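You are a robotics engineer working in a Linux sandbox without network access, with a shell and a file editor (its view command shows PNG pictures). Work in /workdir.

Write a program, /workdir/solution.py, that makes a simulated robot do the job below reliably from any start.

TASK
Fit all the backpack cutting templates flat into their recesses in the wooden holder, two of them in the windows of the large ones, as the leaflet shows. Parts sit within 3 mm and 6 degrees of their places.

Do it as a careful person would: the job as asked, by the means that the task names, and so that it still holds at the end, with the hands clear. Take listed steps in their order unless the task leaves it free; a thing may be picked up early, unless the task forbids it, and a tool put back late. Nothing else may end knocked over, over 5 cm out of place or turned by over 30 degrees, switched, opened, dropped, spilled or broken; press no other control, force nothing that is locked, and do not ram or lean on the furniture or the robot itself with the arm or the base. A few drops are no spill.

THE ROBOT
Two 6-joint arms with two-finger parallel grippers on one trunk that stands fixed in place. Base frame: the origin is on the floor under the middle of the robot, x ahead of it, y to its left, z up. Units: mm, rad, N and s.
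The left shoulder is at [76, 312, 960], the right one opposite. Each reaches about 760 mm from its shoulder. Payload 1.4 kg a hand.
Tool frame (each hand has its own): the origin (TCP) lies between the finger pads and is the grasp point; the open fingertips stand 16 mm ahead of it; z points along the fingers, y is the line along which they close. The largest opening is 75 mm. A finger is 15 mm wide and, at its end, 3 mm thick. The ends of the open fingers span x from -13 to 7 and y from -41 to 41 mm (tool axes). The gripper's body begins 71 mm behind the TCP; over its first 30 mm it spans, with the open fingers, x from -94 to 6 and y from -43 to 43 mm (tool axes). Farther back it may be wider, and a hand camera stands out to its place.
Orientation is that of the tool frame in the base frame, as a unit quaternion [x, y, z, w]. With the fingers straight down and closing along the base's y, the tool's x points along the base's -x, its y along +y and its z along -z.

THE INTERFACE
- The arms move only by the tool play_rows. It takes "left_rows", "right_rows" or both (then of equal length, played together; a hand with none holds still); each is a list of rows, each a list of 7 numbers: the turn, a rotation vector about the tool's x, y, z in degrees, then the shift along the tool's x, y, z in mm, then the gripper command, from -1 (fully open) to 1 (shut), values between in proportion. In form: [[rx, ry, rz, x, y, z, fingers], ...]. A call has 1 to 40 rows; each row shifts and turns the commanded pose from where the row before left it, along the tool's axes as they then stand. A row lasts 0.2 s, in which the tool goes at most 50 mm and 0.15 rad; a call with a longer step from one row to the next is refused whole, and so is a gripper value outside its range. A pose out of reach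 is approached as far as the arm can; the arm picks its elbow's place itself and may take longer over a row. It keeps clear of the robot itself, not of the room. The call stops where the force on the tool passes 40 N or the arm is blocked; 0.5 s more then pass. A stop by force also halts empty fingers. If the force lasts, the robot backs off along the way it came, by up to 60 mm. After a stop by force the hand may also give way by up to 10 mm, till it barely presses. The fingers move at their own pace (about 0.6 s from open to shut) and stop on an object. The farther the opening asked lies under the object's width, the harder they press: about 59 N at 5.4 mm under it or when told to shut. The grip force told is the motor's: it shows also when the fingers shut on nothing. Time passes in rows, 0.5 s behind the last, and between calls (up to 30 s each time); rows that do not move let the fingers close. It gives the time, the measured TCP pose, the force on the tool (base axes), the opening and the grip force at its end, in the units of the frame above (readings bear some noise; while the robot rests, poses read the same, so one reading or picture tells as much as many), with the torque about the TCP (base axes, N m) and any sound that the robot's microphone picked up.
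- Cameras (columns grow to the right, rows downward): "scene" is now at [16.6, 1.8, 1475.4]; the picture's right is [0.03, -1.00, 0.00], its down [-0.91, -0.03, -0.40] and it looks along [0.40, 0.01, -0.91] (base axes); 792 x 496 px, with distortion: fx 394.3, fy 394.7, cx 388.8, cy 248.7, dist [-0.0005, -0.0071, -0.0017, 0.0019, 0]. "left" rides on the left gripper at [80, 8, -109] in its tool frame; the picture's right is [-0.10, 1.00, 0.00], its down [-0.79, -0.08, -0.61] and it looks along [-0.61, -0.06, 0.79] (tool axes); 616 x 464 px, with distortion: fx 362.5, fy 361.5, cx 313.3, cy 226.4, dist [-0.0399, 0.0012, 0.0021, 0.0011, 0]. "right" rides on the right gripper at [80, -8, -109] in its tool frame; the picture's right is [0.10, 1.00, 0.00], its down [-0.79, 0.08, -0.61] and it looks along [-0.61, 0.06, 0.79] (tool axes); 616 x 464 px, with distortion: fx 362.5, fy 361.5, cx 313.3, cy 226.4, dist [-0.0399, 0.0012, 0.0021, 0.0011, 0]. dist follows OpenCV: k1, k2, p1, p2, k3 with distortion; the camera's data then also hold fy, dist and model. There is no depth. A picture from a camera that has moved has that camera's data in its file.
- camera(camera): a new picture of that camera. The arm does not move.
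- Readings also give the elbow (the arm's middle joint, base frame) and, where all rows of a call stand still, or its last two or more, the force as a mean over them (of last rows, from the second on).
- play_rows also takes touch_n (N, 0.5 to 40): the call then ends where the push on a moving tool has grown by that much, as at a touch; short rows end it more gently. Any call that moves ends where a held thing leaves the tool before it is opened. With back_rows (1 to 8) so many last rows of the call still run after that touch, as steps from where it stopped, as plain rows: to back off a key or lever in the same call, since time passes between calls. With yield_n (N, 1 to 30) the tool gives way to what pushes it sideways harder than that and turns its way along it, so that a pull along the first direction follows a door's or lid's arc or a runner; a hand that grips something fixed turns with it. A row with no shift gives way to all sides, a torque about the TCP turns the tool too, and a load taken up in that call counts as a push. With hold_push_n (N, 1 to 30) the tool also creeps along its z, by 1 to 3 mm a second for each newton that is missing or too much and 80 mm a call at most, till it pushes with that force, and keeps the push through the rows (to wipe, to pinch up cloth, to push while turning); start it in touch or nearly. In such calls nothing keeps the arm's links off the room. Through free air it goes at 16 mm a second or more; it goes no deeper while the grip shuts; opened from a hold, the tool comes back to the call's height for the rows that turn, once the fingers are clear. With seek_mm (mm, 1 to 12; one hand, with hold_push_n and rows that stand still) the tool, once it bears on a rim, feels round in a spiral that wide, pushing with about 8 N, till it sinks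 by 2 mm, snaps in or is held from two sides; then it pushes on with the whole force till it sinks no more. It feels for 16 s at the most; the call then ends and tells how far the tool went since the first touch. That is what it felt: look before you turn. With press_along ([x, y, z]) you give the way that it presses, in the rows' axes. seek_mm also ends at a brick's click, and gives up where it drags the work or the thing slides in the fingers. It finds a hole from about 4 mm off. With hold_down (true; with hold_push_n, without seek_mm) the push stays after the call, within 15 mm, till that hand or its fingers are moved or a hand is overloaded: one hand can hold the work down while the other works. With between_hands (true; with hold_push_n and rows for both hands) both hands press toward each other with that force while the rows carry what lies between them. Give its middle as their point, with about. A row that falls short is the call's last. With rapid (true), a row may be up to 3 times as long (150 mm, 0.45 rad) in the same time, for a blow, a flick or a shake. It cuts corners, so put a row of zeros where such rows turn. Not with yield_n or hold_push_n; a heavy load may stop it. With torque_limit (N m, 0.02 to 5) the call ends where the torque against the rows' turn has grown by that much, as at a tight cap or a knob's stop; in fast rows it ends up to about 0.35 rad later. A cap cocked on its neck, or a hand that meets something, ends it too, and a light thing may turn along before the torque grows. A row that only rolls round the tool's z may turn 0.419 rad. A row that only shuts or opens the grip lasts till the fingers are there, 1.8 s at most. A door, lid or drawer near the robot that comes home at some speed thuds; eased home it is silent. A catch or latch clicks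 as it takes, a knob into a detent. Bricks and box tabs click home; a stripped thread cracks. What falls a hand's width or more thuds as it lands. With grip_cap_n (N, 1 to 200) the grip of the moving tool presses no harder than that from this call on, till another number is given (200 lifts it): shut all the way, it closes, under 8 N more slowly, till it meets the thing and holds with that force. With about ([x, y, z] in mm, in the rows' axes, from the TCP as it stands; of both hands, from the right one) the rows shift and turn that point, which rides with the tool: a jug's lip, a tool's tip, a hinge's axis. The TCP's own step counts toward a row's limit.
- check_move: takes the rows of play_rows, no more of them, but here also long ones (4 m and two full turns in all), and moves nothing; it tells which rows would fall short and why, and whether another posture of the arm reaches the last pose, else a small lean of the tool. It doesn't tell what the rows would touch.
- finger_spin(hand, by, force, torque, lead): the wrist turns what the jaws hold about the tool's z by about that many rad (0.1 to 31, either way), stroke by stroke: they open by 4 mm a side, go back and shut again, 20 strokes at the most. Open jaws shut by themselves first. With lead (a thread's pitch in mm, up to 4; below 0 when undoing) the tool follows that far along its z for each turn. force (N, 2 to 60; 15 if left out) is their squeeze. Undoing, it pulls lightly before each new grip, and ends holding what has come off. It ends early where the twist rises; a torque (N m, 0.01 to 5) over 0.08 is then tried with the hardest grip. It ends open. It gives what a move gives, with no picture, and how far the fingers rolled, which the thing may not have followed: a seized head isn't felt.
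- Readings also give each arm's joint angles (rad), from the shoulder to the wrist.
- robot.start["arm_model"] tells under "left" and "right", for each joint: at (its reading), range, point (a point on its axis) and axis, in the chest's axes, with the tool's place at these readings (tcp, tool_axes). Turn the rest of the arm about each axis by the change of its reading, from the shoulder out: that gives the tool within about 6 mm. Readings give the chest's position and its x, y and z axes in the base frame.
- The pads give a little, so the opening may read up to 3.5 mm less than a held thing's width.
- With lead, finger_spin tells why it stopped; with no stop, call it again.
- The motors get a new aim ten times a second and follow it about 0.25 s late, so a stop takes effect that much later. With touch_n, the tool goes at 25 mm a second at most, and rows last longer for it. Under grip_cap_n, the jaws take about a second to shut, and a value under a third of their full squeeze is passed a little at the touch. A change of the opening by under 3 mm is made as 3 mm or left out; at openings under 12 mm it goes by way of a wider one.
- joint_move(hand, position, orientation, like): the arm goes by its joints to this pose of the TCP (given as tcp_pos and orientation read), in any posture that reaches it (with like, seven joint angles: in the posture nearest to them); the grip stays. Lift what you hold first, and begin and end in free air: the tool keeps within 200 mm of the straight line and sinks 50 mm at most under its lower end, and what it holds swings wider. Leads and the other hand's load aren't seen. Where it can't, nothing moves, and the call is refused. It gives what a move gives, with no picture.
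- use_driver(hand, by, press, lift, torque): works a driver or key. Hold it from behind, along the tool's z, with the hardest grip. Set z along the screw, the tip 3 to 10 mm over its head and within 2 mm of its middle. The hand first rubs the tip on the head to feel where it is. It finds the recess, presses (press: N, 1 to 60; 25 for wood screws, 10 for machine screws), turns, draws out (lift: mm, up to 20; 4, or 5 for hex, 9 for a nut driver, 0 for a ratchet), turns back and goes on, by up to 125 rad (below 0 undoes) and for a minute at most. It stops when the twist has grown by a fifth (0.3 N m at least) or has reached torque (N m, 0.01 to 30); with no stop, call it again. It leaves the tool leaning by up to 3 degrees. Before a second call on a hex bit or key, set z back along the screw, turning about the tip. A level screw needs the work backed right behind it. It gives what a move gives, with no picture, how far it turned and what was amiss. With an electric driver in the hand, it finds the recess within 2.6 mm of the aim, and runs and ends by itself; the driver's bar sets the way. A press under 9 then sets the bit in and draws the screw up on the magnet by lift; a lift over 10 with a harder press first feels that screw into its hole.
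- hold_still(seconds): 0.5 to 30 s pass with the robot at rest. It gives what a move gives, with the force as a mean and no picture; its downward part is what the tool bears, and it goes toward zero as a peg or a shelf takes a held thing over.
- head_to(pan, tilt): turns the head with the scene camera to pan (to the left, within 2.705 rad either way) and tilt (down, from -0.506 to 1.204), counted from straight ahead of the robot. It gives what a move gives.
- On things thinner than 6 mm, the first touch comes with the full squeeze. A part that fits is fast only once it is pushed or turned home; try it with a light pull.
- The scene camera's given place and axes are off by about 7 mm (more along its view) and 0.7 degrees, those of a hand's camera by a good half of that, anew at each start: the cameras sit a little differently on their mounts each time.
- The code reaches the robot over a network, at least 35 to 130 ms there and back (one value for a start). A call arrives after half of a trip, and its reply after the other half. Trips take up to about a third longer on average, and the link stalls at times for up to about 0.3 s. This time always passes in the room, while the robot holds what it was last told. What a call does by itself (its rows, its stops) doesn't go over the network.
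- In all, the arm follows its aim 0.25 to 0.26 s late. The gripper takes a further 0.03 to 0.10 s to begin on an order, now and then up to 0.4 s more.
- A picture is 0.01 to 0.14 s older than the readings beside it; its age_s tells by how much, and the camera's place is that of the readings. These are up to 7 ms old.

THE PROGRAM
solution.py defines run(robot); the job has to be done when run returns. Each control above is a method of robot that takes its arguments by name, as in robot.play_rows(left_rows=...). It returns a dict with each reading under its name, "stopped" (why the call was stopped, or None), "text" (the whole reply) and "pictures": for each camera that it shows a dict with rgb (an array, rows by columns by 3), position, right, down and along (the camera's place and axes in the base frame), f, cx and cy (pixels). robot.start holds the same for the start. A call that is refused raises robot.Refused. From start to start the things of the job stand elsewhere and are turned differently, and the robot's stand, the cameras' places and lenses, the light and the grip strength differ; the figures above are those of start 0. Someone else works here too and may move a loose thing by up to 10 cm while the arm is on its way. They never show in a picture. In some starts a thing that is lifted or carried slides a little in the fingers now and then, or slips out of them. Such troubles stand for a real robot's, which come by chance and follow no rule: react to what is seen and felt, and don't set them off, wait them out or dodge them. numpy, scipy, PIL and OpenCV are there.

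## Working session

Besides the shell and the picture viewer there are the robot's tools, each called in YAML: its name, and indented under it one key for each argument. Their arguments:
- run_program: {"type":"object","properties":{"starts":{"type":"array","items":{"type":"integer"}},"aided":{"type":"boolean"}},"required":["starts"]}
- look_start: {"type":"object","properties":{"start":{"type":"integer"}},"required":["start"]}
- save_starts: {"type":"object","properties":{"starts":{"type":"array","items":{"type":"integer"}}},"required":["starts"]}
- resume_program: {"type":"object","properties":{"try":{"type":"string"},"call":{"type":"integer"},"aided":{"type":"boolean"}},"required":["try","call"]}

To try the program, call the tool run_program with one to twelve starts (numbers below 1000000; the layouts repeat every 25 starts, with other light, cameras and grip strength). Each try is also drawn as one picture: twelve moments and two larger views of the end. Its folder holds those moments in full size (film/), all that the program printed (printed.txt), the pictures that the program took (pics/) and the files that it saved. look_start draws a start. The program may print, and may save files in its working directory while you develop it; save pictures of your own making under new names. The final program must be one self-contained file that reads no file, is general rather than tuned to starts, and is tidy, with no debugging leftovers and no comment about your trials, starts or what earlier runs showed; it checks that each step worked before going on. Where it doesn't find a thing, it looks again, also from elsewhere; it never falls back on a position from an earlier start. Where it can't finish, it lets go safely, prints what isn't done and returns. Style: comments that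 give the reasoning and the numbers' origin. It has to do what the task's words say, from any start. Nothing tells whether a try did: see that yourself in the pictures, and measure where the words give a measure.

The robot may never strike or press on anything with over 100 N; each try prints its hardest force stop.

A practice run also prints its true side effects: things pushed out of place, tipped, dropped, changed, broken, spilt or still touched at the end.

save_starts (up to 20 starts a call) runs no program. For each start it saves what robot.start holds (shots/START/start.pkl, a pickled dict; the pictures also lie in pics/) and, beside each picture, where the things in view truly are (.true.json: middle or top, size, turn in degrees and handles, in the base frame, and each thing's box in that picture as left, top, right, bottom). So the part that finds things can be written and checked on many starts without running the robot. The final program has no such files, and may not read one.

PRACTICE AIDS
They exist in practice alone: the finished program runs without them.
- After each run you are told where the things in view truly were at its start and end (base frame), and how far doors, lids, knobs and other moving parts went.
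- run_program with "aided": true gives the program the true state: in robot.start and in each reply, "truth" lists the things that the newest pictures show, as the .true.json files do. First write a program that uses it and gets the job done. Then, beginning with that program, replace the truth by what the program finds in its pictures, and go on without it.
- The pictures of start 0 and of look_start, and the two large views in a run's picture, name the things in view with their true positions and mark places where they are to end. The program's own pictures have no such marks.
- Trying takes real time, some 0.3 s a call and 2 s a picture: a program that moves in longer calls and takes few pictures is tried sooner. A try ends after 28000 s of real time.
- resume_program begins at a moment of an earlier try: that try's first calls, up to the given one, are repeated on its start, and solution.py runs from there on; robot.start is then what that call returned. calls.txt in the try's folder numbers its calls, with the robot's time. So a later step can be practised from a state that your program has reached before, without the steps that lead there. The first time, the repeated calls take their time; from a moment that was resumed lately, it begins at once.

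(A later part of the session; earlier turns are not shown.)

```bash
cd /workdir; cat src/p3_vision.py src/p4_room.py
```

```text
# --------------------------------------------------------------------------------------- vision

def sample(image, uv):
    """Interpolated values of an image at any array of pixel positions, zero outside it."""
    flat = uv.reshape(-1, 2).astype("f4")
    rows = np.r_[flat, np.zeros((-len(flat) % 2048, 2), "f4")].reshape(-1, 2048, 2)
    values = cv2.remap(image, rows, None, cv2.INTER_LINEAR)
    return values.reshape((-1,) + image.shape[2:])[:len(flat)].reshape(uv.shape[:-1] + image.shape[2:])


def blur(image, sigma):
    return cv2.GaussianBlur(image.astype("f4"), (0, 0), sigma)


class View:
    """A picture, with a mask of the pixels that nothing known hides."""

    def __init__(self, picture):
        self.picture, self.rgb = picture, picture["rgb"]
        # On a log scale an edge is as strong in shadow as in light; the 30 keeps grain out of black.
        self.log = np.log(blur(self.rgb, 0.6) + 30)
        self.free = np.ones(self.rgb.shape[:2], "f4")
        self.pose = shift(picture["position"])
        axes = np.stack([picture["right"], picture["down"], picture["along"]], 1)
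        self.pose[:3, :3] = Rotation.from_matrix(axes).as_matrix()

    def project(self, points):
        """Pixels of points in the camera's frame. Points behind it land far outside the picture."""
        p = self.picture
        depth = np.maximum(points[..., 2], 1)
        x, y = np.clip(points[..., 0] / depth, -2, 2), np.clip(points[..., 1] / depth, -2, 2)
        x = np.where(depth > 1, x, 2)
        k1, k2, p1, p2, k3 = p.get("dist", (0,) * 5)
        r2 = np.minimum(x * x + y * y, 2.5)
        radial = 1 + r2 * (k1 + r2 * (k2 + r2 * k3))
        return np.stack([p["f"] * (x * radial + 2 * p1 * x * y + p2 * (r2 + 2 * x * x)) + p["cx"],
                         p.get("fy", p["f"]) * (y * radial + p1 * (r2 + 2 * y * y) + 2 * p2 * x * y) + p["cy"]], -1)

    def pixels(self, world_points):
        return self.project(carry(inv(self.pose), world_points))

    def hide(self, points, margin=2):
        """Mask the hull of points given in the camera's frame."""
        points = points[points[:, 2] > 10]
        if len(points) > 2:
            hull = cv2.convexHull(self.project(points).round().astype("i4"))
            cv2.fillConvexPoly(self.free, hull, 0)
            cv2.polylines(self.free, [hull], True, 0, 2 * margin)

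    def measure(self, T, edges, reach, step):
        """For poses T of a model in the camera's frame, seek each edge point within `reach` pixels.

        Gives the offsets found, how clear each edge is (0 to 1), the points' weights, and the
        derivative of the offsets by a small move of the model in its own frame.
        """
        points, directions, kinds, weights = edges(inv(T)[:, :3, 3], step)
        seen = carry(T, points)
        uv = self.project(seen)
        along = unit(self.project(seen + 0.1 * directions @ transposed(T[:, :3, :3])) - uv)
        across = np.stack([-along[..., 1], along[..., 0]], -1)
        hidden = np.minimum(sample(self.free, uv + 2 * across), sample(self.free, uv - 2 * across)) < 0.99
        live = (weights > 0) & ~hidden
        offset, clear = np.zeros(live.shape), np.zeros(live.shape)
        if live.any():
            offset[live], clear[live] = self.seek_edges(uv[live], across[live], (kinds + 0 * live)[live], reach)
        depth = np.maximum(seen[..., 2:], 10)
        gradient = np.concatenate([across, -(across * seen[..., :2]).sum(-1, keepdims=True) / depth], -1)
        gradient = gradient * self.picture["f"] / depth @ T[:, :3, :3]
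        slope = np.concatenate([gradient, np.cross(points, gradient)], -1)
        return offset, clear, weights * live, slope, weights.sum(1)

    def seek_edges(self, uv, across, kinds, reach):
        steps = np.arange(-reach - 3, reach + 4, dtype="f4")
        line = uv.astype("f4")[:, None] + across.astype("f4")[:, None] * steps[:, None]
        colour = sample(self.log, line)
        grey = (colour[..., 0] + colour[..., 1] + colour[..., 2]) / 3
        response = grey[:, 3:-1] - grey[:, 1:-3]
        pick = kinds == ANY_STEP
        change = colour[pick, 3:-1] - colour[pick, 1:-3]
        response[pick] = np.sqrt(np.einsum("ijk,ijk->ij", change, change) / 3)
        for kind, sign in ((LIGHT_LINE, 1), (DARK_LINE, -1)):
            g = sign * grey[kinds == kind]
            rise, fall = g[:, 2:-2] - g[:, :-4], g[:, 2:-2] - g[:, 4:]
            response[kinds == kind] = np.minimum((rise + fall) / 2, 3 * np.maximum(np.minimum(rise, fall), 0) + 0.03)
        steps, middle = steps[3:-3], response[:, 1:-1]
        peak = (middle >= response[:, :-2]) & (middle > response[:, 2:]) & (sample(self.free, line[:, 3:-3]) > 0.99)
        # Beyond about 6 % of contrast, nearness counts for more than strength.
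        merit = np.maximum(middle, 0) * peak
        merit = merit / (merit + 0.06) * np.exp(-0.5 * (steps / reach) ** 2)
        best, rows = merit.argmax(1), np.arange(len(uv))
        a, b, c = (response[rows, best + k] for k in range(3))
        offset = steps[best] + np.clip(0.5 * (a - c) / np.minimum(a - 2 * b + c, -1e-6), -0.5, 0.5)
        return offset, np.clip((b - 0.015) / 0.05, 0, 1) * (merit.max(1) > 0)

    def score(self, T, edges, step, tolerance=0.7):
        """The share of a model's edges that the picture shows where they belong."""
        offset, clear, weights, _, whole = self.measure(T, edges, 3, step)
        hits = weights * clear * np.exp(-0.5 * (offset / tolerance) ** 2)
        return hits.sum(1) / (0.9 * weights.sum(1) + 0.1 * whole + 1)

    def fit(self, T, edges, reaches, step, prior, anchor=None):
        """Draw poses T onto the picture's edges; `prior` is the inverse covariance about `anchor`."""
        anchor = T if anchor is None else anchor
        for reach in reaches:
            offset, clear, weights, slope, _ = self.measure(T, edges, reach, step)
            pull = (to_six(inv(anchor) @ T) @ prior)[..., None]
            move, noise = np.zeros((len(T), 6, 1)), 0.25 * reach
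            for _ in range(3):
                miss = (offset - (slope @ move)[..., 0]) / noise
                weighted = transposed(slope * (weights * clear / (1 + miss ** 2) ** 2 / noise ** 2 / 2)[..., None])
                firmness = weighted @ slope
                move = np.linalg.solve(firmness + prior, weighted @ offset[..., None] - pull)
            T = T @ to_pose(move[..., 0])
        return T, firmness

    def best_fit(self, guesses, edges, prior, anchor=None, reach=8, step=1.5):
        """Fit many guesses coarsely and the best few finely: pose, score, and inverse covariance."""
        anchors = guesses if anchor is None else np.broadcast_to(anchor, guesses.shape)
        for keep, reaches, spacing in ((40, (reach, reach, 6, 4), 3 * step), (6, (5, 4, 3), 2 * step)):
            if len(guesses) > keep:
                parts = [slice(i, i + 200) for i in range(0, len(guesses), 200)]
                guesses = np.concatenate([self.fit(guesses[i], edges, reaches, spacing, prior, anchors[i])[0]
                                          for i in parts])
                scores = np.concatenate([self.score(guesses[i], edges, spacing, 1.2) for i in parts])
                order = np.argsort(-scores)[:keep]
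                guesses, anchors = guesses[order], anchors[order]
        T, firmness = self.fit(guesses, edges, (4, 3, 2, 2), step, prior, anchors)
        scores = self.score(T, edges, step)
        best = scores.argmax()
        return T[best], scores[best], firmness[best]


def firm(deviations):
    return np.diag(np.asarray(deviations, float) ** -2)


def find_mount(view, nominal, opening):
    """The camera's true place on the hand, from the outline of the open fingers."""
    # The mounts scatter by 2 mm sideways, 4 mm along the view and 0.2 degrees.
    steps = np.arange(-6, 7, 2.0)
    guesses = inv(nominal @ shift(grid(steps, steps, np.arange(-12, 13, 4.0))))
    T, score, _ = view.best_fit(guesses, finger_edges(opening), firm(spread(4, 0.2)), inv(nominal))
    return inv(T), score


def holder_likeness(view, holder, T):
    """For poses T in the camera's frame, the correlation of the picture with the holder's pattern."""
    grey, out = blur(view.log.mean(2), 1.0), []
    for i in range(0, len(T), 1000):
        uv = view.project(carry(T[i:i + 1000], holder.face))
        weight = (sample(view.free, uv) > 0.99) + 1e-6
        share = weight.mean(1)
        weight /= weight.sum(1, keepdims=True)
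        a, b = (v - (weight * v).sum(1, keepdims=True) for v in (sample(grey, uv), holder.shade))
        out.append((weight * a * b).sum(1) * np.minimum(1, share / 0.3)
                   / np.sqrt(((weight * a * a).sum(1) + 0.01) * ((weight * b * b).sum(1) + 0.01)))
    return np.concatenate(out)


def search_holder(view, holder, guesses, jitter):
    """Breed the likeliest of many rough poses; `jitter(n)` gives n random moves of the holder."""
    for scale in (0.5, 0.35, 0.25, 0.15, 0.1, 0):
        guesses = guesses[np.argsort(-holder_likeness(view, holder, guesses))[:50]]
        if scale:
            guesses = np.r_[guesses, np.repeat(guesses, 20, 0) @ to_pose(scale * jitter(1000))]
    return guesses[:24]


# ------------------------------------------------------------------------------------ the room

def hull_cloud(corners, spacing):
    """Points on the surface of a convex body, about `spacing` apart."""
    corners = np.array(corners, float)
    points = []
    for a, b, c in corners[ConvexHull(corners).simplices]:
        n = int(max(norm(b - a), norm(c - a), norm(c - b)) / spacing) + 1
        points += [a + (b - a) * i / n + (c - a) * j / n for i in range(n + 1) for j in range(n + 1 - i)]
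    points = np.r_[corners, points]
    first = np.unique((points / spacing).round(), axis=0, return_index=True)[1]
    return points[np.union1d(first, np.arange(len(corners)))]


FINGER_CLOUDS = hull_cloud(FINGER_HULLS[0], 5), hull_cloud(FINGER_HULLS[1], 14)
# The gripper's body, the camera, and the wrist's motors.
BODY_CLOUD = np.concatenate([hull_cloud(grid(*box), 30) for box in (
    ((-94, 7), (-43, 43), (-101, -62)), ((72, 106), (-22, 22), (-136, -100)), ((-85, 0), (-42, 42), (-270, -101)))])


class Room:
    """A height map of what the hands must keep clear of."""

    CELL, ORIGIN, SHAPE = 2.0, np.array([0.0, -1000.0]), (600, 1000)

    def __init__(self, holder, board, templates, without=None):
        self.cells = self.ORIGIN + self.CELL * grid(*map(np.arange, self.SHAPE)).reshape(self.SHAPE + (2,))
        self.table = board[2, 3] - BOARD_HEIGHT
        x, y = np.moveaxis(self.local(board), -1, 0)
        self.ground = np.where((np.abs(x) < 400) & (np.abs(y) < 110), board[2, 3], self.table)
        x, y = np.moveaxis(self.local(holder.pose), -1, 0)
        self.ground[(np.abs(x) < 176) & (np.abs(y) < 88)] = holder.pose[2, 3]
        things = self.ground.copy()
        # The leaflet, 420 wide and 266 high, stands behind the board and leans back by 27 degrees.
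        x, y = np.moveaxis(self.local(board), -1, 0)
        behind = (np.abs(x - 35) < 220) & (y > 115)
        things[behind] = self.table + np.minimum((y[behind] - 115) / np.tan(27 * DEG), 270)
        for t in templates:
            if t.pose is not None and t is not without:
                body = carry(t.pose, np.r_[t.points, at_height(t.face, PLATE), [(0, 0, KNOB_TOP)]])
                np.maximum.at(things, self.index(body), body[:, 2])
        self.near, self.far = (cv2.dilate(things.astype("f4"), cv2.getStructuringElement(cv2.MORPH_ELLIPSE, (n, n)))
                               for n in (3, 11))

    def local(self, pose):
        return (self.cells - pose[:2, 3]) @ pose[:2, :2]

    def index(self, points):
        cell = np.clip(((points[..., :2] - self.ORIGIN) / self.CELL).round().astype(int), 0, np.array(self.SHAPE) - 1)
        return cell[..., 0], cell[..., 1]

    def height(self, points):
        return self.ground[self.index(points)]

    def above(self, poses, cloud, heights):
        points = carry(poses, cloud)
        return (points[..., 2] - heights[self.index(points)]).min(-1)

    def clearance(self, tools, opening):
        """Free height under the hand. All but the fingers' ends keep 10 mm aside and 5 mm more above."""
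        tips, roots = (np.concatenate(both_fingers(cloud, opening)) for cloud in FINGER_CLOUDS)
        roots = roots[roots[:, 2] < -12]
        return np.minimum(self.above(tools, tips, self.near), self.above(tools, np.r_[roots, BODY_CLOUD], self.far) - 5)
```

```bash
cd /workdir; cat src/p5_arm.py; cat dev/x2.py
```

```text
# -------------------------------------------------------------------------------------- the arms

WIDE_OPEN = 75.0


class Trouble(Exception):
    """A step did not work as planned."""


class Arm:
    """One arm with its camera: where it truly is, and how to bring it where it should be.

    The readings differ from the truth by an offset in each joint and by a shift of the whole arm.
    Both are learnt from pictures of the holder.
    """

    ERRORS = np.r_[np.array([1, 1, 1, 4, 3, 4]) * DEG, spread(15, 1)]
    # How far a joint's command must lead before the joint overcomes its friction.
    DEAD_BAND = np.array([0.2, 0.75, 0.55, 0.3, 0.4, 0.35]) * DEG

    def __init__(self, robot, name, side):
        self.robot, self.name, self.side = robot, name, side
        self.read(robot.start)
        self.command, self.aperture = self.reading, WIDE_OPEN
        self.mount = inv(self.reading) @ View(robot.start["pictures"][name]).pose
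        self.errors, self.doubt, self.sightings = np.zeros(12), np.diag(self.ERRORS ** 2), []
        self.lead = np.stack([self.DEAD_BAND] * 2)
        self.held = self.in_hand = None

    def read(self, reply):
        self.joints = np.delete(reply[self.name + "_joint angles"], 2)
        self.reading = forward(self.side, self.joints)
        # The joints are told in steps of 0.1 degrees, the position more finely.
        self.finer = reply[self.name + "_tcp_pos"] - self.reading[:3, 3]
        self.reading[:3, 3] += self.finer
        self.opening = reply[self.name + "_width"]
        self.force = np.array(reply[self.name + "_ft_force"])

    # ---- calibration

    def base(self, errors):
        return shift(shoulder(self.side)) @ to_pose(errors[..., 6:]) @ shift(-shoulder(self.side))

    def tool_at(self, joints, errors=None):
        errors = self.errors if errors is None else errors
        return self.base(errors) @ forward(self.side, joints + errors[..., :6])

    def joints_for(self, tools):
        """Joint readings at which the tool truly is at these poses, and their margin to the limits."""
        joints, margin = backward(self.side, inv(self.base(self.errors)) @ tools)
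        joints = joints - self.errors[:6]
        return joints, np.minimum(margin, backward(self.side, forward(self.side, joints))[1])

    @property
    def tool(self):
        return shift(self.finer) @ self.tool_at(self.joints)

    def learn(self, camera):
        """Add a camera pose measured on the holder, and solve for the arm's errors anew."""
        self.sightings.append((self.joints, shift(-self.finer) @ camera @ inv(self.mount)))
        joints, tools = map(np.array, zip(*self.sightings))
        noise = spread(1.0, 0.2)   # play in the joints, which no reading shows
        for _ in range(4):
            trials = self.errors + np.r_[np.zeros((1, 12)), np.diag(self.ERRORS) * 1e-3]
            misses = (to_six(inv(tools) @ self.tool_at(joints, trials[:, None])) / noise).reshape(13, -1)
            slope = (misses[1:] - misses[0]) / (self.ERRORS[:, None] * 1e-3)
            weight = np.repeat(1 / (1 + (misses[0].reshape(-1, 6) ** 2).sum(1) / 50), 6)
            self.doubt = np.linalg.inv(slope * weight @ slope.T + firm(self.ERRORS))
            self.errors = self.errors - self.doubt @ (slope * weight @ misses[0] + firm(self.ERRORS) @ self.errors)

    def possible_cameras(self, count):
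        errors = RNG.multivariate_normal(self.errors, self.doubt, count)
        return self.tool_at(self.joints, errors) @ to_pose(RNG.normal(size=(count, 6)) * spread(1.0, 0.2)) @ self.mount

    def look(self):
        view = View(self.robot.camera(camera=self.name)["pictures"][self.name])
        view.pose = self.tool @ self.mount
        return view

    def hide_hand(self, view):
        half = self.opening / 2 + 27
        carriage = grid((8, -94), (-half, half), (-62, -110))
        for body in [carriage] + [hull for half_finger in FINGER_HULLS for hull in both_fingers(half_finger, self.opening)]:
            view.hide(carry(inv(self.mount), body))
        return view

    # ---- motion

    def play(self, path, **options):
        """Command a row for each set of joint angles. Tells why the arm stopped early, if it did."""
        grip = float(np.clip(1 - 2 * self.aperture / WIDE_OPEN, -1, 1))
        poses = forward(self.side, np.array(path))
        for chunk in np.split(poses, range(40, len(poses), 40)):
            steps = to_six(inv(np.r_[self.command[None], chunk[:-1]]) @ chunk)
            rows = np.c_[steps[:, 3:] / DEG, steps[:, :3], np.full(len(chunk), grip)]
            reply = self.robot.play_rows(**{self.name + "_rows": rows.tolist()}, **options)
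            self.read(reply)
            self.reply = reply
            self.command = chunk[-1]
            if reply["stopped"] or "out of reach" in reply["text"]:
                self.command = self.reading
                return reply["stopped"] or "out of reach"
        return None

    @property
    def aim(self):
        return backward(self.side, self.command)[0]

    def between(self, start, end, speed):
        """Joint angles from after `start` to `end`, so that a row stays under `speed` mm and 0.12 rad."""
        line = forward(self.side, np.linspace(start, end, 21))
        steps = to_six(inv(line[:-1]) @ line[1:])
        rows = 20 * max(norm(steps[:, :3]).max() / speed, norm(steps[:, 3:]).max() / min(0.12, speed / 150))
        return list(np.linspace(start, end, int(rows) + 2)[1:])

    def jump(self, joints):
        """Go by the robot's own joint move, which also fixes the commanded pose anew."""
        T = forward(self.side, joints)
        self.read(self.robot.joint_move(hand=self.name, position=T[:3, 3].tolist(),
                                        orientation=Rotation.from_matrix(T[:3, :3]).as_quat().tolist()))
        self.command = T

    def travel(self, room, goal):
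        """Go to joint angles by the first clear way: straight, or raised and drawn back at the ends."""
        start = self.aim
        raises = np.array([[0, -0.12, 0, 0.06, 0, 0], [0, -0.3, 0.2, 0.05, 0, 0], [0, -0.65, 0.7, -0.1, 0, 0]])
        routes = [[start, goal]] + [[start, np.clip(start + up, JOINT_LOW + 0.05, JOINT_HIGH - 0.05),
                                     np.clip(goal + up, JOINT_LOW + 0.05, JOINT_HIGH - 0.05), goal] for up in raises]
        worst = []
        for route in routes:
            tools = self.tool_at(np.array([start] + [q for a, b in zip(route, route[1:]) for q in self.between(a, b, 8)]))
            free = room.clearance(tools, max(self.opening, self.aperture))
            if self.held:
                free = np.minimum(free, room.above(tools @ self.in_hand, self.held.points, room.near))
            # Near its ends a way may be as tight as they are; farther off it needs 30 mm.
            wanted = np.minimum.reduce([np.full(len(free), 30.0)] + [
                min(free[i], 20) - 3 + 0.25 * norm(tools[:, :3, 3] - tools[i, :3, 3]) for i in (0, -1)])
            worst.append((free - wanted).min())
            if worst[-1] >= 0:
                break
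        route = routes[int(np.argmax(worst))]
        path = [q for a, b in zip(route, route[1:]) for q in self.between(a, b, 30)]
        # Slow down at the end and lead by the dead band, so that the arm arrives and stays there.
        lead = self.DEAD_BAND * np.clip((goal - route[-2]) / (2 * DEG), -1, 1)
        last = path[-2] if len(path) > 1 else start
        stop = self.play(path[:-1] + [(last + 2 * goal) / 3, goal + lead, goal + lead, goal])
        if stop:
            raise Trouble(f"the {self.name} arm stopped on its way: {stop}")

    def glide(self, target, speed=8, learn=True, **options):
        """A short straight move in which each joint is led by its dead band from the start."""
        now, goal = self.joints_for(np.array([self.tool, target]))[0]
        change = goal - now
        way = (change > 0).astype(int), np.arange(6)
        moving = np.abs(change) > 0.05 * DEG
        lead = np.sign(change) * self.lead[way] * moving
        path = [now + lead * 0.7] + [q + lead for q in self.between(now, goal, speed)] + [goal + lead, goal]
        stop = self.play(self.between(self.aim, path[0], 30)[:-1] + path, **options)
        if learn and not stop:
            short = (goal - self.joints_for(self.tool)[0]) * np.sign(change) * moving
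            self.lead[way] = np.clip(self.lead[way] + 0.5 * short, 0.4 * self.DEAD_BAND, 1.7 * self.DEAD_BAND)
        return stop

    def settle(self, target, mm, tries=4):
        for _ in range(tries):
            miss = to_six(inv(self.tool) @ target)
            if norm(miss[:3]) < mm and norm(miss[3:]) < mm * 0.5 * DEG:
                return
            self.glide(target)

    def grip(self, aperture, **options):
        self.aperture = aperture
        return self.play([self.aim], **options)

import pickle,time
np.set_printoptions(precision=2,suppress=True,linewidth=170)
K6=np.array([1,1,1,DEG,DEG,DEG])
def sixd(T): return to_six(T)/K6
DOWN=rot(1,np.pi)
def grasp(yaw,pitch): return shift(0,0,17)@rot(2,yaw)@rot(1,-pitch)@DOWN@shift(0,0,-8)
class Exp:
    def __init__(s,robot):
        s.robot=robot;s.log=[];s.TS=make_templates();s.H=Holder(s.TS);s.arms=[Arm(robot,'left',1),Arm(robot,'right',-1)]
    def note(s,tag,a,v,**k): s.log.append(dict(tag=tag,h=a and a.name,pic=v.picture,pose=v.pose,mount=a and a.mount,opening=a and a.opening,joints=a and a.joints,**k))
    def park(s,a): return backward(a.side,shift(230,500*a.side,985)@DOWN)[0]
    def start(s):
        for a in s.arms: a.jump(s.park(a))
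        s.robot.head_to(pan=0,tilt=1.0)
        r=s.robot.camera(camera='scene');v=View(r['pictures']['scene']);H=s.H
        g=grid(np.arange(350,720,18.),np.arange(-300,301,18.),np.arange(0,360,12)*DEG)
        G=search_holder(v,H,inv(v.pose)@shift(at_height(g[:,:2],786))@rot(2,g[:,2]),lambda n:RNG.normal(size=(n,6))*spread([15,15,10],[1e-3,1e-3,8]))
        T,sc,_=v.best_fit(G[:6],H.edges,firm(spread([20,20,10],[.7,.7,10])),step=3)
        W=v.pose@T;H.pose=shift(W[:3,3])@rot(2,heading(W));v.pose=H.pose@inv(T);s.board=H.pose@shift(0,-14,-18);s.note('scene',None,v,truth=r['truth'],holder=H.pose)
        th=[t for t in r['truth'] if t['name'].startswith('back panel')][0]['centre'];s.W2T=shift(th[0]-32,th[1]-232,786)@rot(2,-np.pi/2)@inv(H.pose)
        for t in s.TS:
            q=[q for q in r['truth'] if q['name'].startswith(t.name)][0]
            t.pose=inv(s.W2T)@shift(q['centre'])@rot(2,np.radians(q['yaw']))@shift(-np.r_[(t.rim.max(0)+t.rim.min(0))/2,12])
        s.room=Room(H,s.board,s.TS)
    def locate(s,a,v,learn=True):
        H=s.H;T0=inv(v.pose)@H.pose;G=inv(a.possible_cameras(300))@H.pose
        prior=np.linalg.inv(np.cov(to_six(inv(T0)@G).T)*4)
        T,sc,_=v.best_fit(np.r_[T0[None],G[:11]],H.edges,prior,T0,step=3)
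        if sc<.5:
            G=inv(a.possible_cameras(6000))@H.pose;D=to_six(inv(T0)@G)
            G=search_holder(v,H,G,lambda n:D[RNG.integers(len(D),size=n)])
            T,sc2,_=v.best_fit(G,H.edges,prior,T0,step=3);print('  wide',sc,sc2);sc=sc2
        cam=H.pose@inv(T);print('  holder',round(sc,2),sixd(inv(v.pose@inv(a.mount))@cam@inv(a.mount)))
        if sc>.45:
            if learn: a.learn(cam)
            v.pose=cam
        return sc
    def viewpose(s,a,p,yaws,tilts,dist=110):
        g=grid(yaws,tilts);az=np.arctan2(*(p-shoulder(a.side))[1::-1])
        T=shift(p)@rot(2,az+g[:,0])@rot(1,-g[:,1])@DOWN@shift(25,0,-dist)
        q,m=a.joints_for(T);cost=np.abs(g[:,0]-yaws[len(yaws)//2])+np.abs(g[:,1]-tilts[0])+1e3*((m<.1)|(s.room.clearance(T,75)<35));return q[cost.argmin()]
    def calib(s,a):
        for i,(u,yaw,tilt,d) in enumerate([(60,0,15,170),(110,-70,10,130),(90,70,10,130),(0,0,45,130)]):
            a.travel(s.room,s.viewpose(a,carry(s.H.pose,[[-a.side*u,-10,0]])[0],(yaw+np.arange(-30,31,10))*DEG,(tilt+np.arange(0,45,5))*DEG,d));v=a.look()
            if i==0:
                M,sc=find_mount(v,a.mount,a.opening);print('mount',sc,sixd(inv(a.mount)@M));a.mount=M;v.pose=a.tool@M
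            a.hide_hand(v);s.locate(a,v);s.note('cal',a,v)
        print(a.errors[:6]/DEG,a.errors[6:]/K6)
    def see(s,a,t,tag,mm=6,deg=3,n=60):
        v=a.hide_hand(a.look());T0=inv(v.pose)@t.pose
        G=T0@to_pose(RNG.normal(size=(n,6))*spread([mm,mm,mm/2],[1,1,deg]))
        T,sc,_=v.best_fit(G,t.edges,firm(spread(20,[2,2,20])),T0);W=v.pose@T
        print('  see',t.name,round(sc,2),sixd(inv(t.pose)@W));t.pose=W;s.note(tag,a,v,T=T,name=t.name)
    def plan(s,a,t):
        g=grid(np.arange(0,360,5)*DEG,np.arange(-20,46,5)*DEG);G=grasp(g[:,0],g[:,1]);room=Room(s.H,s.board,s.TS,t);best=None
        for k in range(t.turns):
            goal=s.H.pose@t.seat@rot(2,2*np.pi*k/t.turns);ok=np.ones(len(G),bool);cost=np.abs(g[:,1])
            for P,c in((t.pose,0),(goal,0)):
                for up in(0,35):
                    q,m=a.joints_for(shift(0,0,up)@P@G);ok&=m>.08;cost=cost+.03/np.maximum(m,.01)
                ok&=room.clearance(shift(0,0,2)@P@G,26)>c
            cost[~ok]=1e9;i=cost.argmin()
            if best is None or cost[i]<best[0]: best=cost[i],G[i],goal,g[i]/DEG
        print('plan',t.name,best[0],best[3]);return best,room
    def pick(s,a,t):
        (c,G,goal,_),room=s.plan(a,t)
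        if c>1e8: return
        a.aperture=36;a.travel(s.room,a.joints_for(shift(0,0,35)@t.pose@G)[0]);s.see(a,t,'hover')
        a.glide(shift(0,0,18)@t.pose@G);print('  glide',sixd(inv(shift(0,0,18)@t.pose@G)@a.tool))
        a.aperture=28;a.glide(t.pose@G);print('  glide',sixd(inv(t.pose@G)@a.tool));a.settle(t.pose@G,1.5);print('  settled',sixd(inv(t.pose@G)@a.tool))
        s.see(a,t,'down',1.5,1,20);print('  seen',sixd(inv(t.pose@G)@a.tool))
        a.grip(0,grip_cap_n=s.cap);print('  grip',a.opening,a.reply[a.name+'_gripper_force'],a.reply['time_s'])
        a.held=t;a.in_hand=inv(a.tool)@t.pose
        a.glide(shift(0,0,35)@a.tool);t.pose=a.tool@a.in_hand;s.see(a,t,'lifted',1.5,1,20);a.in_hand=inv(a.tool)@t.pose;print('  in hand',sixd(G@a.in_hand),a.opening)
        return goal,room
    def both(s,a,t,goal,tag):
        v=a.hide_hand(a.look());T0=inv(a.mount)@a.in_hand
        T,sc,_=v.best_fit(T0@to_pose(RNG.normal(size=(12,6))*spread(.7,1)),t.edges,firm(spread(2,3)),T0)
        print('  held',round(sc,2),sixd(inv(T0)@T));a.in_hand=a.mount@T;v.hide(carry(T,t.points));s.locate(a,v);t.pose=v.pose@T
        print('  ',tag,'off',sixd(inv(goal)@t.pose),a.force);s.note(tag,a,v,T=T,name=t.name);return v.pose@inv(a.mount)
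    def place(s,a,t,goal,room):
        a.travel(room,a.joints_for(shift(0,0,30)@goal@inv(a.in_hand))[0])
        W=s.both(a,t,goal,'over')
        for i in range(2):
            tg=a.tool@inv(W)@shift(0,0,9)@goal@inv(a.in_hand);a.glide(tg);print('  glide',sixd(inv(tg)@a.tool));a.settle(tg,.7);print('  settled',sixd(inv(tg)@a.tool))
            W=s.both(a,t,goal,'low')
        tg=a.tool@inv(W)@shift(0,0,4)@goal@inv(a.in_hand);a.glide(tg,4,False);W=s.both(a,t,goal,'touch')
        if (inv(goal)@t.pose)[2,3]>3:
            d=a.reading[:3,:3].T@a.tool[:3,:3]@W[:3,:3].T@[0,0,-1]
            st=a.play([a.aim]*2,hold_push_n=8,seek_mm=3,press_along=(W[:3,:3].T@[0,0,-1]).tolist());print('  seek',st,a.reply['text'][:400].split('left_tcp')[0],a.reply['text'].split('head pan')[1]);a.command=a.reading
            s.both(a,t,goal,'sought')
        else:
            tg=a.tool@inv(W)@shift(0,0,-1)@goal@inv(a.in_hand);a.glide(tg,4,False);W=s.both(a,t,goal,'in')
        a.grip(28);a.held=None;a.glide(shift(0,0,35)@a.tool,learn=False);a.jump(a.aim)
        v=a.hide_hand(a.look());s.locate(a,v);T0=inv(v.pose)@t.pose
        T,sc,_=v.best_fit(T0@to_pose(RNG.normal(size=(30,6))*spread(1.5,1)),t.edges,firm(spread(5,5)),T0);t.pose=v.pose@T;print('  END',t.name,round(sc,2),sixd(inv(goal)@t.pose),a.reply['time_s']);s.note('end',a,v,T=T,name=t.name)
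        s.room=Room(s.H,s.board,s.TS)
def run(robot):
    s=Exp(robot);s.cap=25;t0=time.time()
    try:
        s.start()
        for a,names in((s.arms[1],(0,3,7)),(s.arms[0],(1,6,10))):
            s.calib(a)
            for i in names:
                r=s.pick(a,s.TS[i])
                if r: s.place(a,s.TS[i],*r)
            a.aperture=75;a.travel(s.room,s.park(a))
    finally:
        pickle.dump(s.log,open('log.pkl','wb'));print('real',time.time()-t0)
```

```bash
cd /workdir; cat dev/lib.py dev/u7.py dev/mont.py; ls runs runs/011_start15; head -60 all_truth.txt
```

```text
import sys,glob,pickle,time
for f in sorted(glob.glob('/workdir/src/p[0-9]*.py')): exec(compile(open(f).read(),f,'exec'))
np.set_printoptions(precision=2,suppress=True,linewidth=170)
K6=np.array([1,1,1,DEG,DEG,DEG])
def sixd(T): return to_six(T)/K6
def draw(v,T,edges,step=1.5,sc=2,im=None,flip=True):
    if im is None: im=cv2.resize(v.rgb,None,fx=sc,fy=sc,interpolation=cv2.INTER_CUBIC)
    P=edges(inv(T[None])[:,:3,3],step)[0][0];uv=v.project(carry(T,P));d,st,w,_,_=v.measure(T[None],edges,2,step)
    for a,w_,s_,d_ in zip(uv,w[0],st[0],d[0]):
        if w_>0: cv2.circle(im,tuple(((a+.5)*sc*16-8).astype(int)),12,(0,255,0) if s_>.5 and abs(d_)<1 else (255,0,0),-1,cv2.LINE_AA,4)
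    return im
def mont(ims,cols,f,flip=False):
    H=max(i.shape[0] for i in ims);W=max(i.shape[1] for i in ims)
    ims=[np.pad(i[::-1,::-1] if flip else i,((0,H-i.shape[0]),(0,W-i.shape[1]),(0,0))) for i in ims]
    while len(ims)%cols: ims.append(ims[0]*0)
    cv2.imwrite(f,np.vstack([np.hstack(ims[i:i+cols]) for i in range(0,len(ims),cols)])[:,:,::-1])
def read_pose(r,h):
    T=shift(r[h+'_tcp_pos']);T[:3,:3]=Rotation.from_quat(r[h+'_orientation']).as_matrix();return T
import json
def truth_list(s):
    return json.load(open(glob.glob(f'/workdir/shots/{s}/pics/*scene*.true.json')[0]))['things']
def holder_true(s):
    t=[t for t in truth_list(s) if t['name'].startswith('back panel')][0]['centre'];return shift(t[0]-32,t[1]-232,786)@rot(2,-np.pi/2)
def flat_true(t,tr_):
    c=np.r_[(t.rim.max(0)+t.rim.min(0))/2,12];return shift(tr_['centre'])@rot(2,np.radians(tr_['yaw']+90)-np.pi/2)@shift(-c)
from lib import *
TS=make_templates();H=Holder(TS);N={t.name:t for t in TS}
log=pickle.load(open(sys.argv[1]+'/log.pkl','rb'));H.pose=log[0]['holder']
if len(sys.argv)==2:
    for i,e in enumerate(log): print(i,e['tag'],e.get('name'),end='; ')
    sys.exit()
out=[]
for i in map(int,sys.argv[2:]):
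    e=log[i];v=View(e['pic']);im=None
    im=draw(v,e['T'],N[e['name']].edges,sc=3) 
    c=(v.project(carry(e['T'],N[e['name']].middle[None]))[0]*3).astype(int);x0,y0=np.clip(c-300,0,[616*3-600,464*3-600]);out.append(im[y0:y0+600,x0:x0+600])
mont(out,3,'v/a.png',True)
import sys,cv2,numpy as np,os
out=sys.argv[1]; cols=int(sys.argv[2]); sc=float(sys.argv[3]); fs=sys.argv[4:]
ims=[]
for f in fs:
    im=cv2.imread(f)
    if 'scene' not in f and 'film' not in f and not os.environ.get('NOROT'): im=im[::-1,::-1].copy()
    im=cv2.resize(im,None,fx=sc,fy=sc,interpolation=cv2.INTER_CUBIC if sc>1 else cv2.INTER_AREA)
    cv2.putText(im,os.path.basename(f)[:-4],(5,im.shape[0]-8),0,0.5,(0,0,255),1)
    ims.append(im)
H=max(i.shape[0] for i in ims);W=max(i.shape[1] for i in ims)
ims=[np.pad(i,((0,H-i.shape[0]),(0,W-i.shape[1]),(0,0))) for i in ims]
while len(ims)%cols: ims.append(np.zeros_like(ims[0]))
cv2.imwrite(out,np.vstack([np.hstack(ims[i:i+cols]) for i in range(0,len(ims),cols)]))
runs:
002_start1
004_start0
005_start10
006_start10
007_start10
008_start10
009_start0
009_start10
009_start3
009_start4
010_start15
011_start15

runs/011_start15:
calls.txt
film
film.png
log.pkl
pics
printed.txt
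solution.py
== 0 [250.9, 478.9, 985.0] [276.3, -449.4, 985.6] [0.03, 1.154]
   back panel t 514 192 780 | 90 0  
   front panel  514 -272 780 | -96 0  
   left gusset  519 -358 780 | 90 0  
   right gusset 495 307 780 | 70 0  
   left strap t 588 375 762 | 83 0  
   right strap  515 -418 780 | 90 0  
   bag floor te 366 303 780 | 28 0  
   side pocket  342 -225 770 | 90 44  
   handle templ 398 211 780 | 96 0  
   front pocket 367 -354 780 | 155 0  
   lash patch t 416 -430 780 | 170 0  
== 1 [336.7, 335.3, 987.0] [269.3, -40.3, 987.3] [0.087, 1.094]
   back panel t 464 292 780 | 90 0  
   front panel  464 -172 780 | -96 0  
   left gusset  469 -258 780 | 90 0  
   right gusset 467 378 780 | -85 0  
   left strap t 353 490 762 | 67 0  
   right strap  476 -347 778 | -164 21  
   bag floor te 350 395 780 | 90 0  
   side pocket  283 -67 769 | -172 27  
   handle templ 356 305 780 | -10 0  
   front pocket 350 -240 780 | 180 0  
   lash patch t 377 -314 780 | -25 0  
   template hol 432 60 777 | -90 0  [352.0, 176.0, 18.0]
   grey project 418 60 759 | -90 0  [800.0, 220.0, 18.0]
   leaflet      631 25 883 | -90 0  [420.0, 193.0, 265.0]
   {'name': 'narrow cloth offcut', 'centre': [715.0, 321.0, 751.0], 'corners': [[784.0, 355.0, 762.0], [645.0, 375.0, 751.0], [675.0, 293.0, 750.0], [782.0, 301.0, 750.0]], 'top_z': 762.0, 'own_corners': [[645.0, 375.0, 751.0], [699.0, 272.0, 752.0], [782.0, 301.0, 750.0], [784.0, 355.0, 762.0]], 'lies_open': 1.0}
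== 2 [216.1, 513.1, 986.4] [298.5, -405.9, 984.9] [0.075, 0.984]
   back panel t 564 292 780 | 90 0  
   front panel  564 -172 780 | -96 0  
   left gusset  569 -258 780 | 90 0  
   right gusset 588 380 780 | 98 0  
   left strap t 632 487 757 | 171 90  
   right strap  526 -355 775 | 33 21  
   bag floor te 416 405 780 | 161 0  
   side pocket  450 -165 780 | 0 0  
   handle templ 456 305 780 | -10 0  
   front pocket 450 -240 780 | 180 0  
   lash patch t 452 -312 780 | -60 0  
== 3 [279.6, 437.2, 985.1] [331.9, -212.1, 987.0] [-0.297, 0.902]
   back panel t 564 92 780 | 90 0  
   front panel  564 -372 780 | -96 0  
   left gusset  569 -458 780 | 90 0  
   right gusset 567 178 780 | -85 0  
   left strap t 623 292 762 | 39 0  
   right strap  522 -537 780 | -24 0  
   bag floor te 450 195 780 | 90 0  
   side pocket  390 -378 769 | -90 37  
   handle templ 437 115 780 | 31 0  
   front pocket 463 -441 780 | 101 0  
   lash patch t 440 -525 780 | 64 0  
   template hol 532 -140 777 | -90 0  [352.0, 176.0, 18.0]
   grey project 518 -140 759 | -90 0  [800.0, 220.0, 18.0]
   leaflet      731 -175 883 | -90 0  [420.0, 193.0, 265.0]
== 4 [268.6, 458.6, 984.7] [257.4, -467.2, 986.3] [-0.058, 1.016]
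   back panel t 564 142 780 | 90 0  
   front panel  564 -322 780 | -96 0  
   left gusset  569 -408 780 | 90 0  
   right gusset 637 243 777 | 49 23  
```

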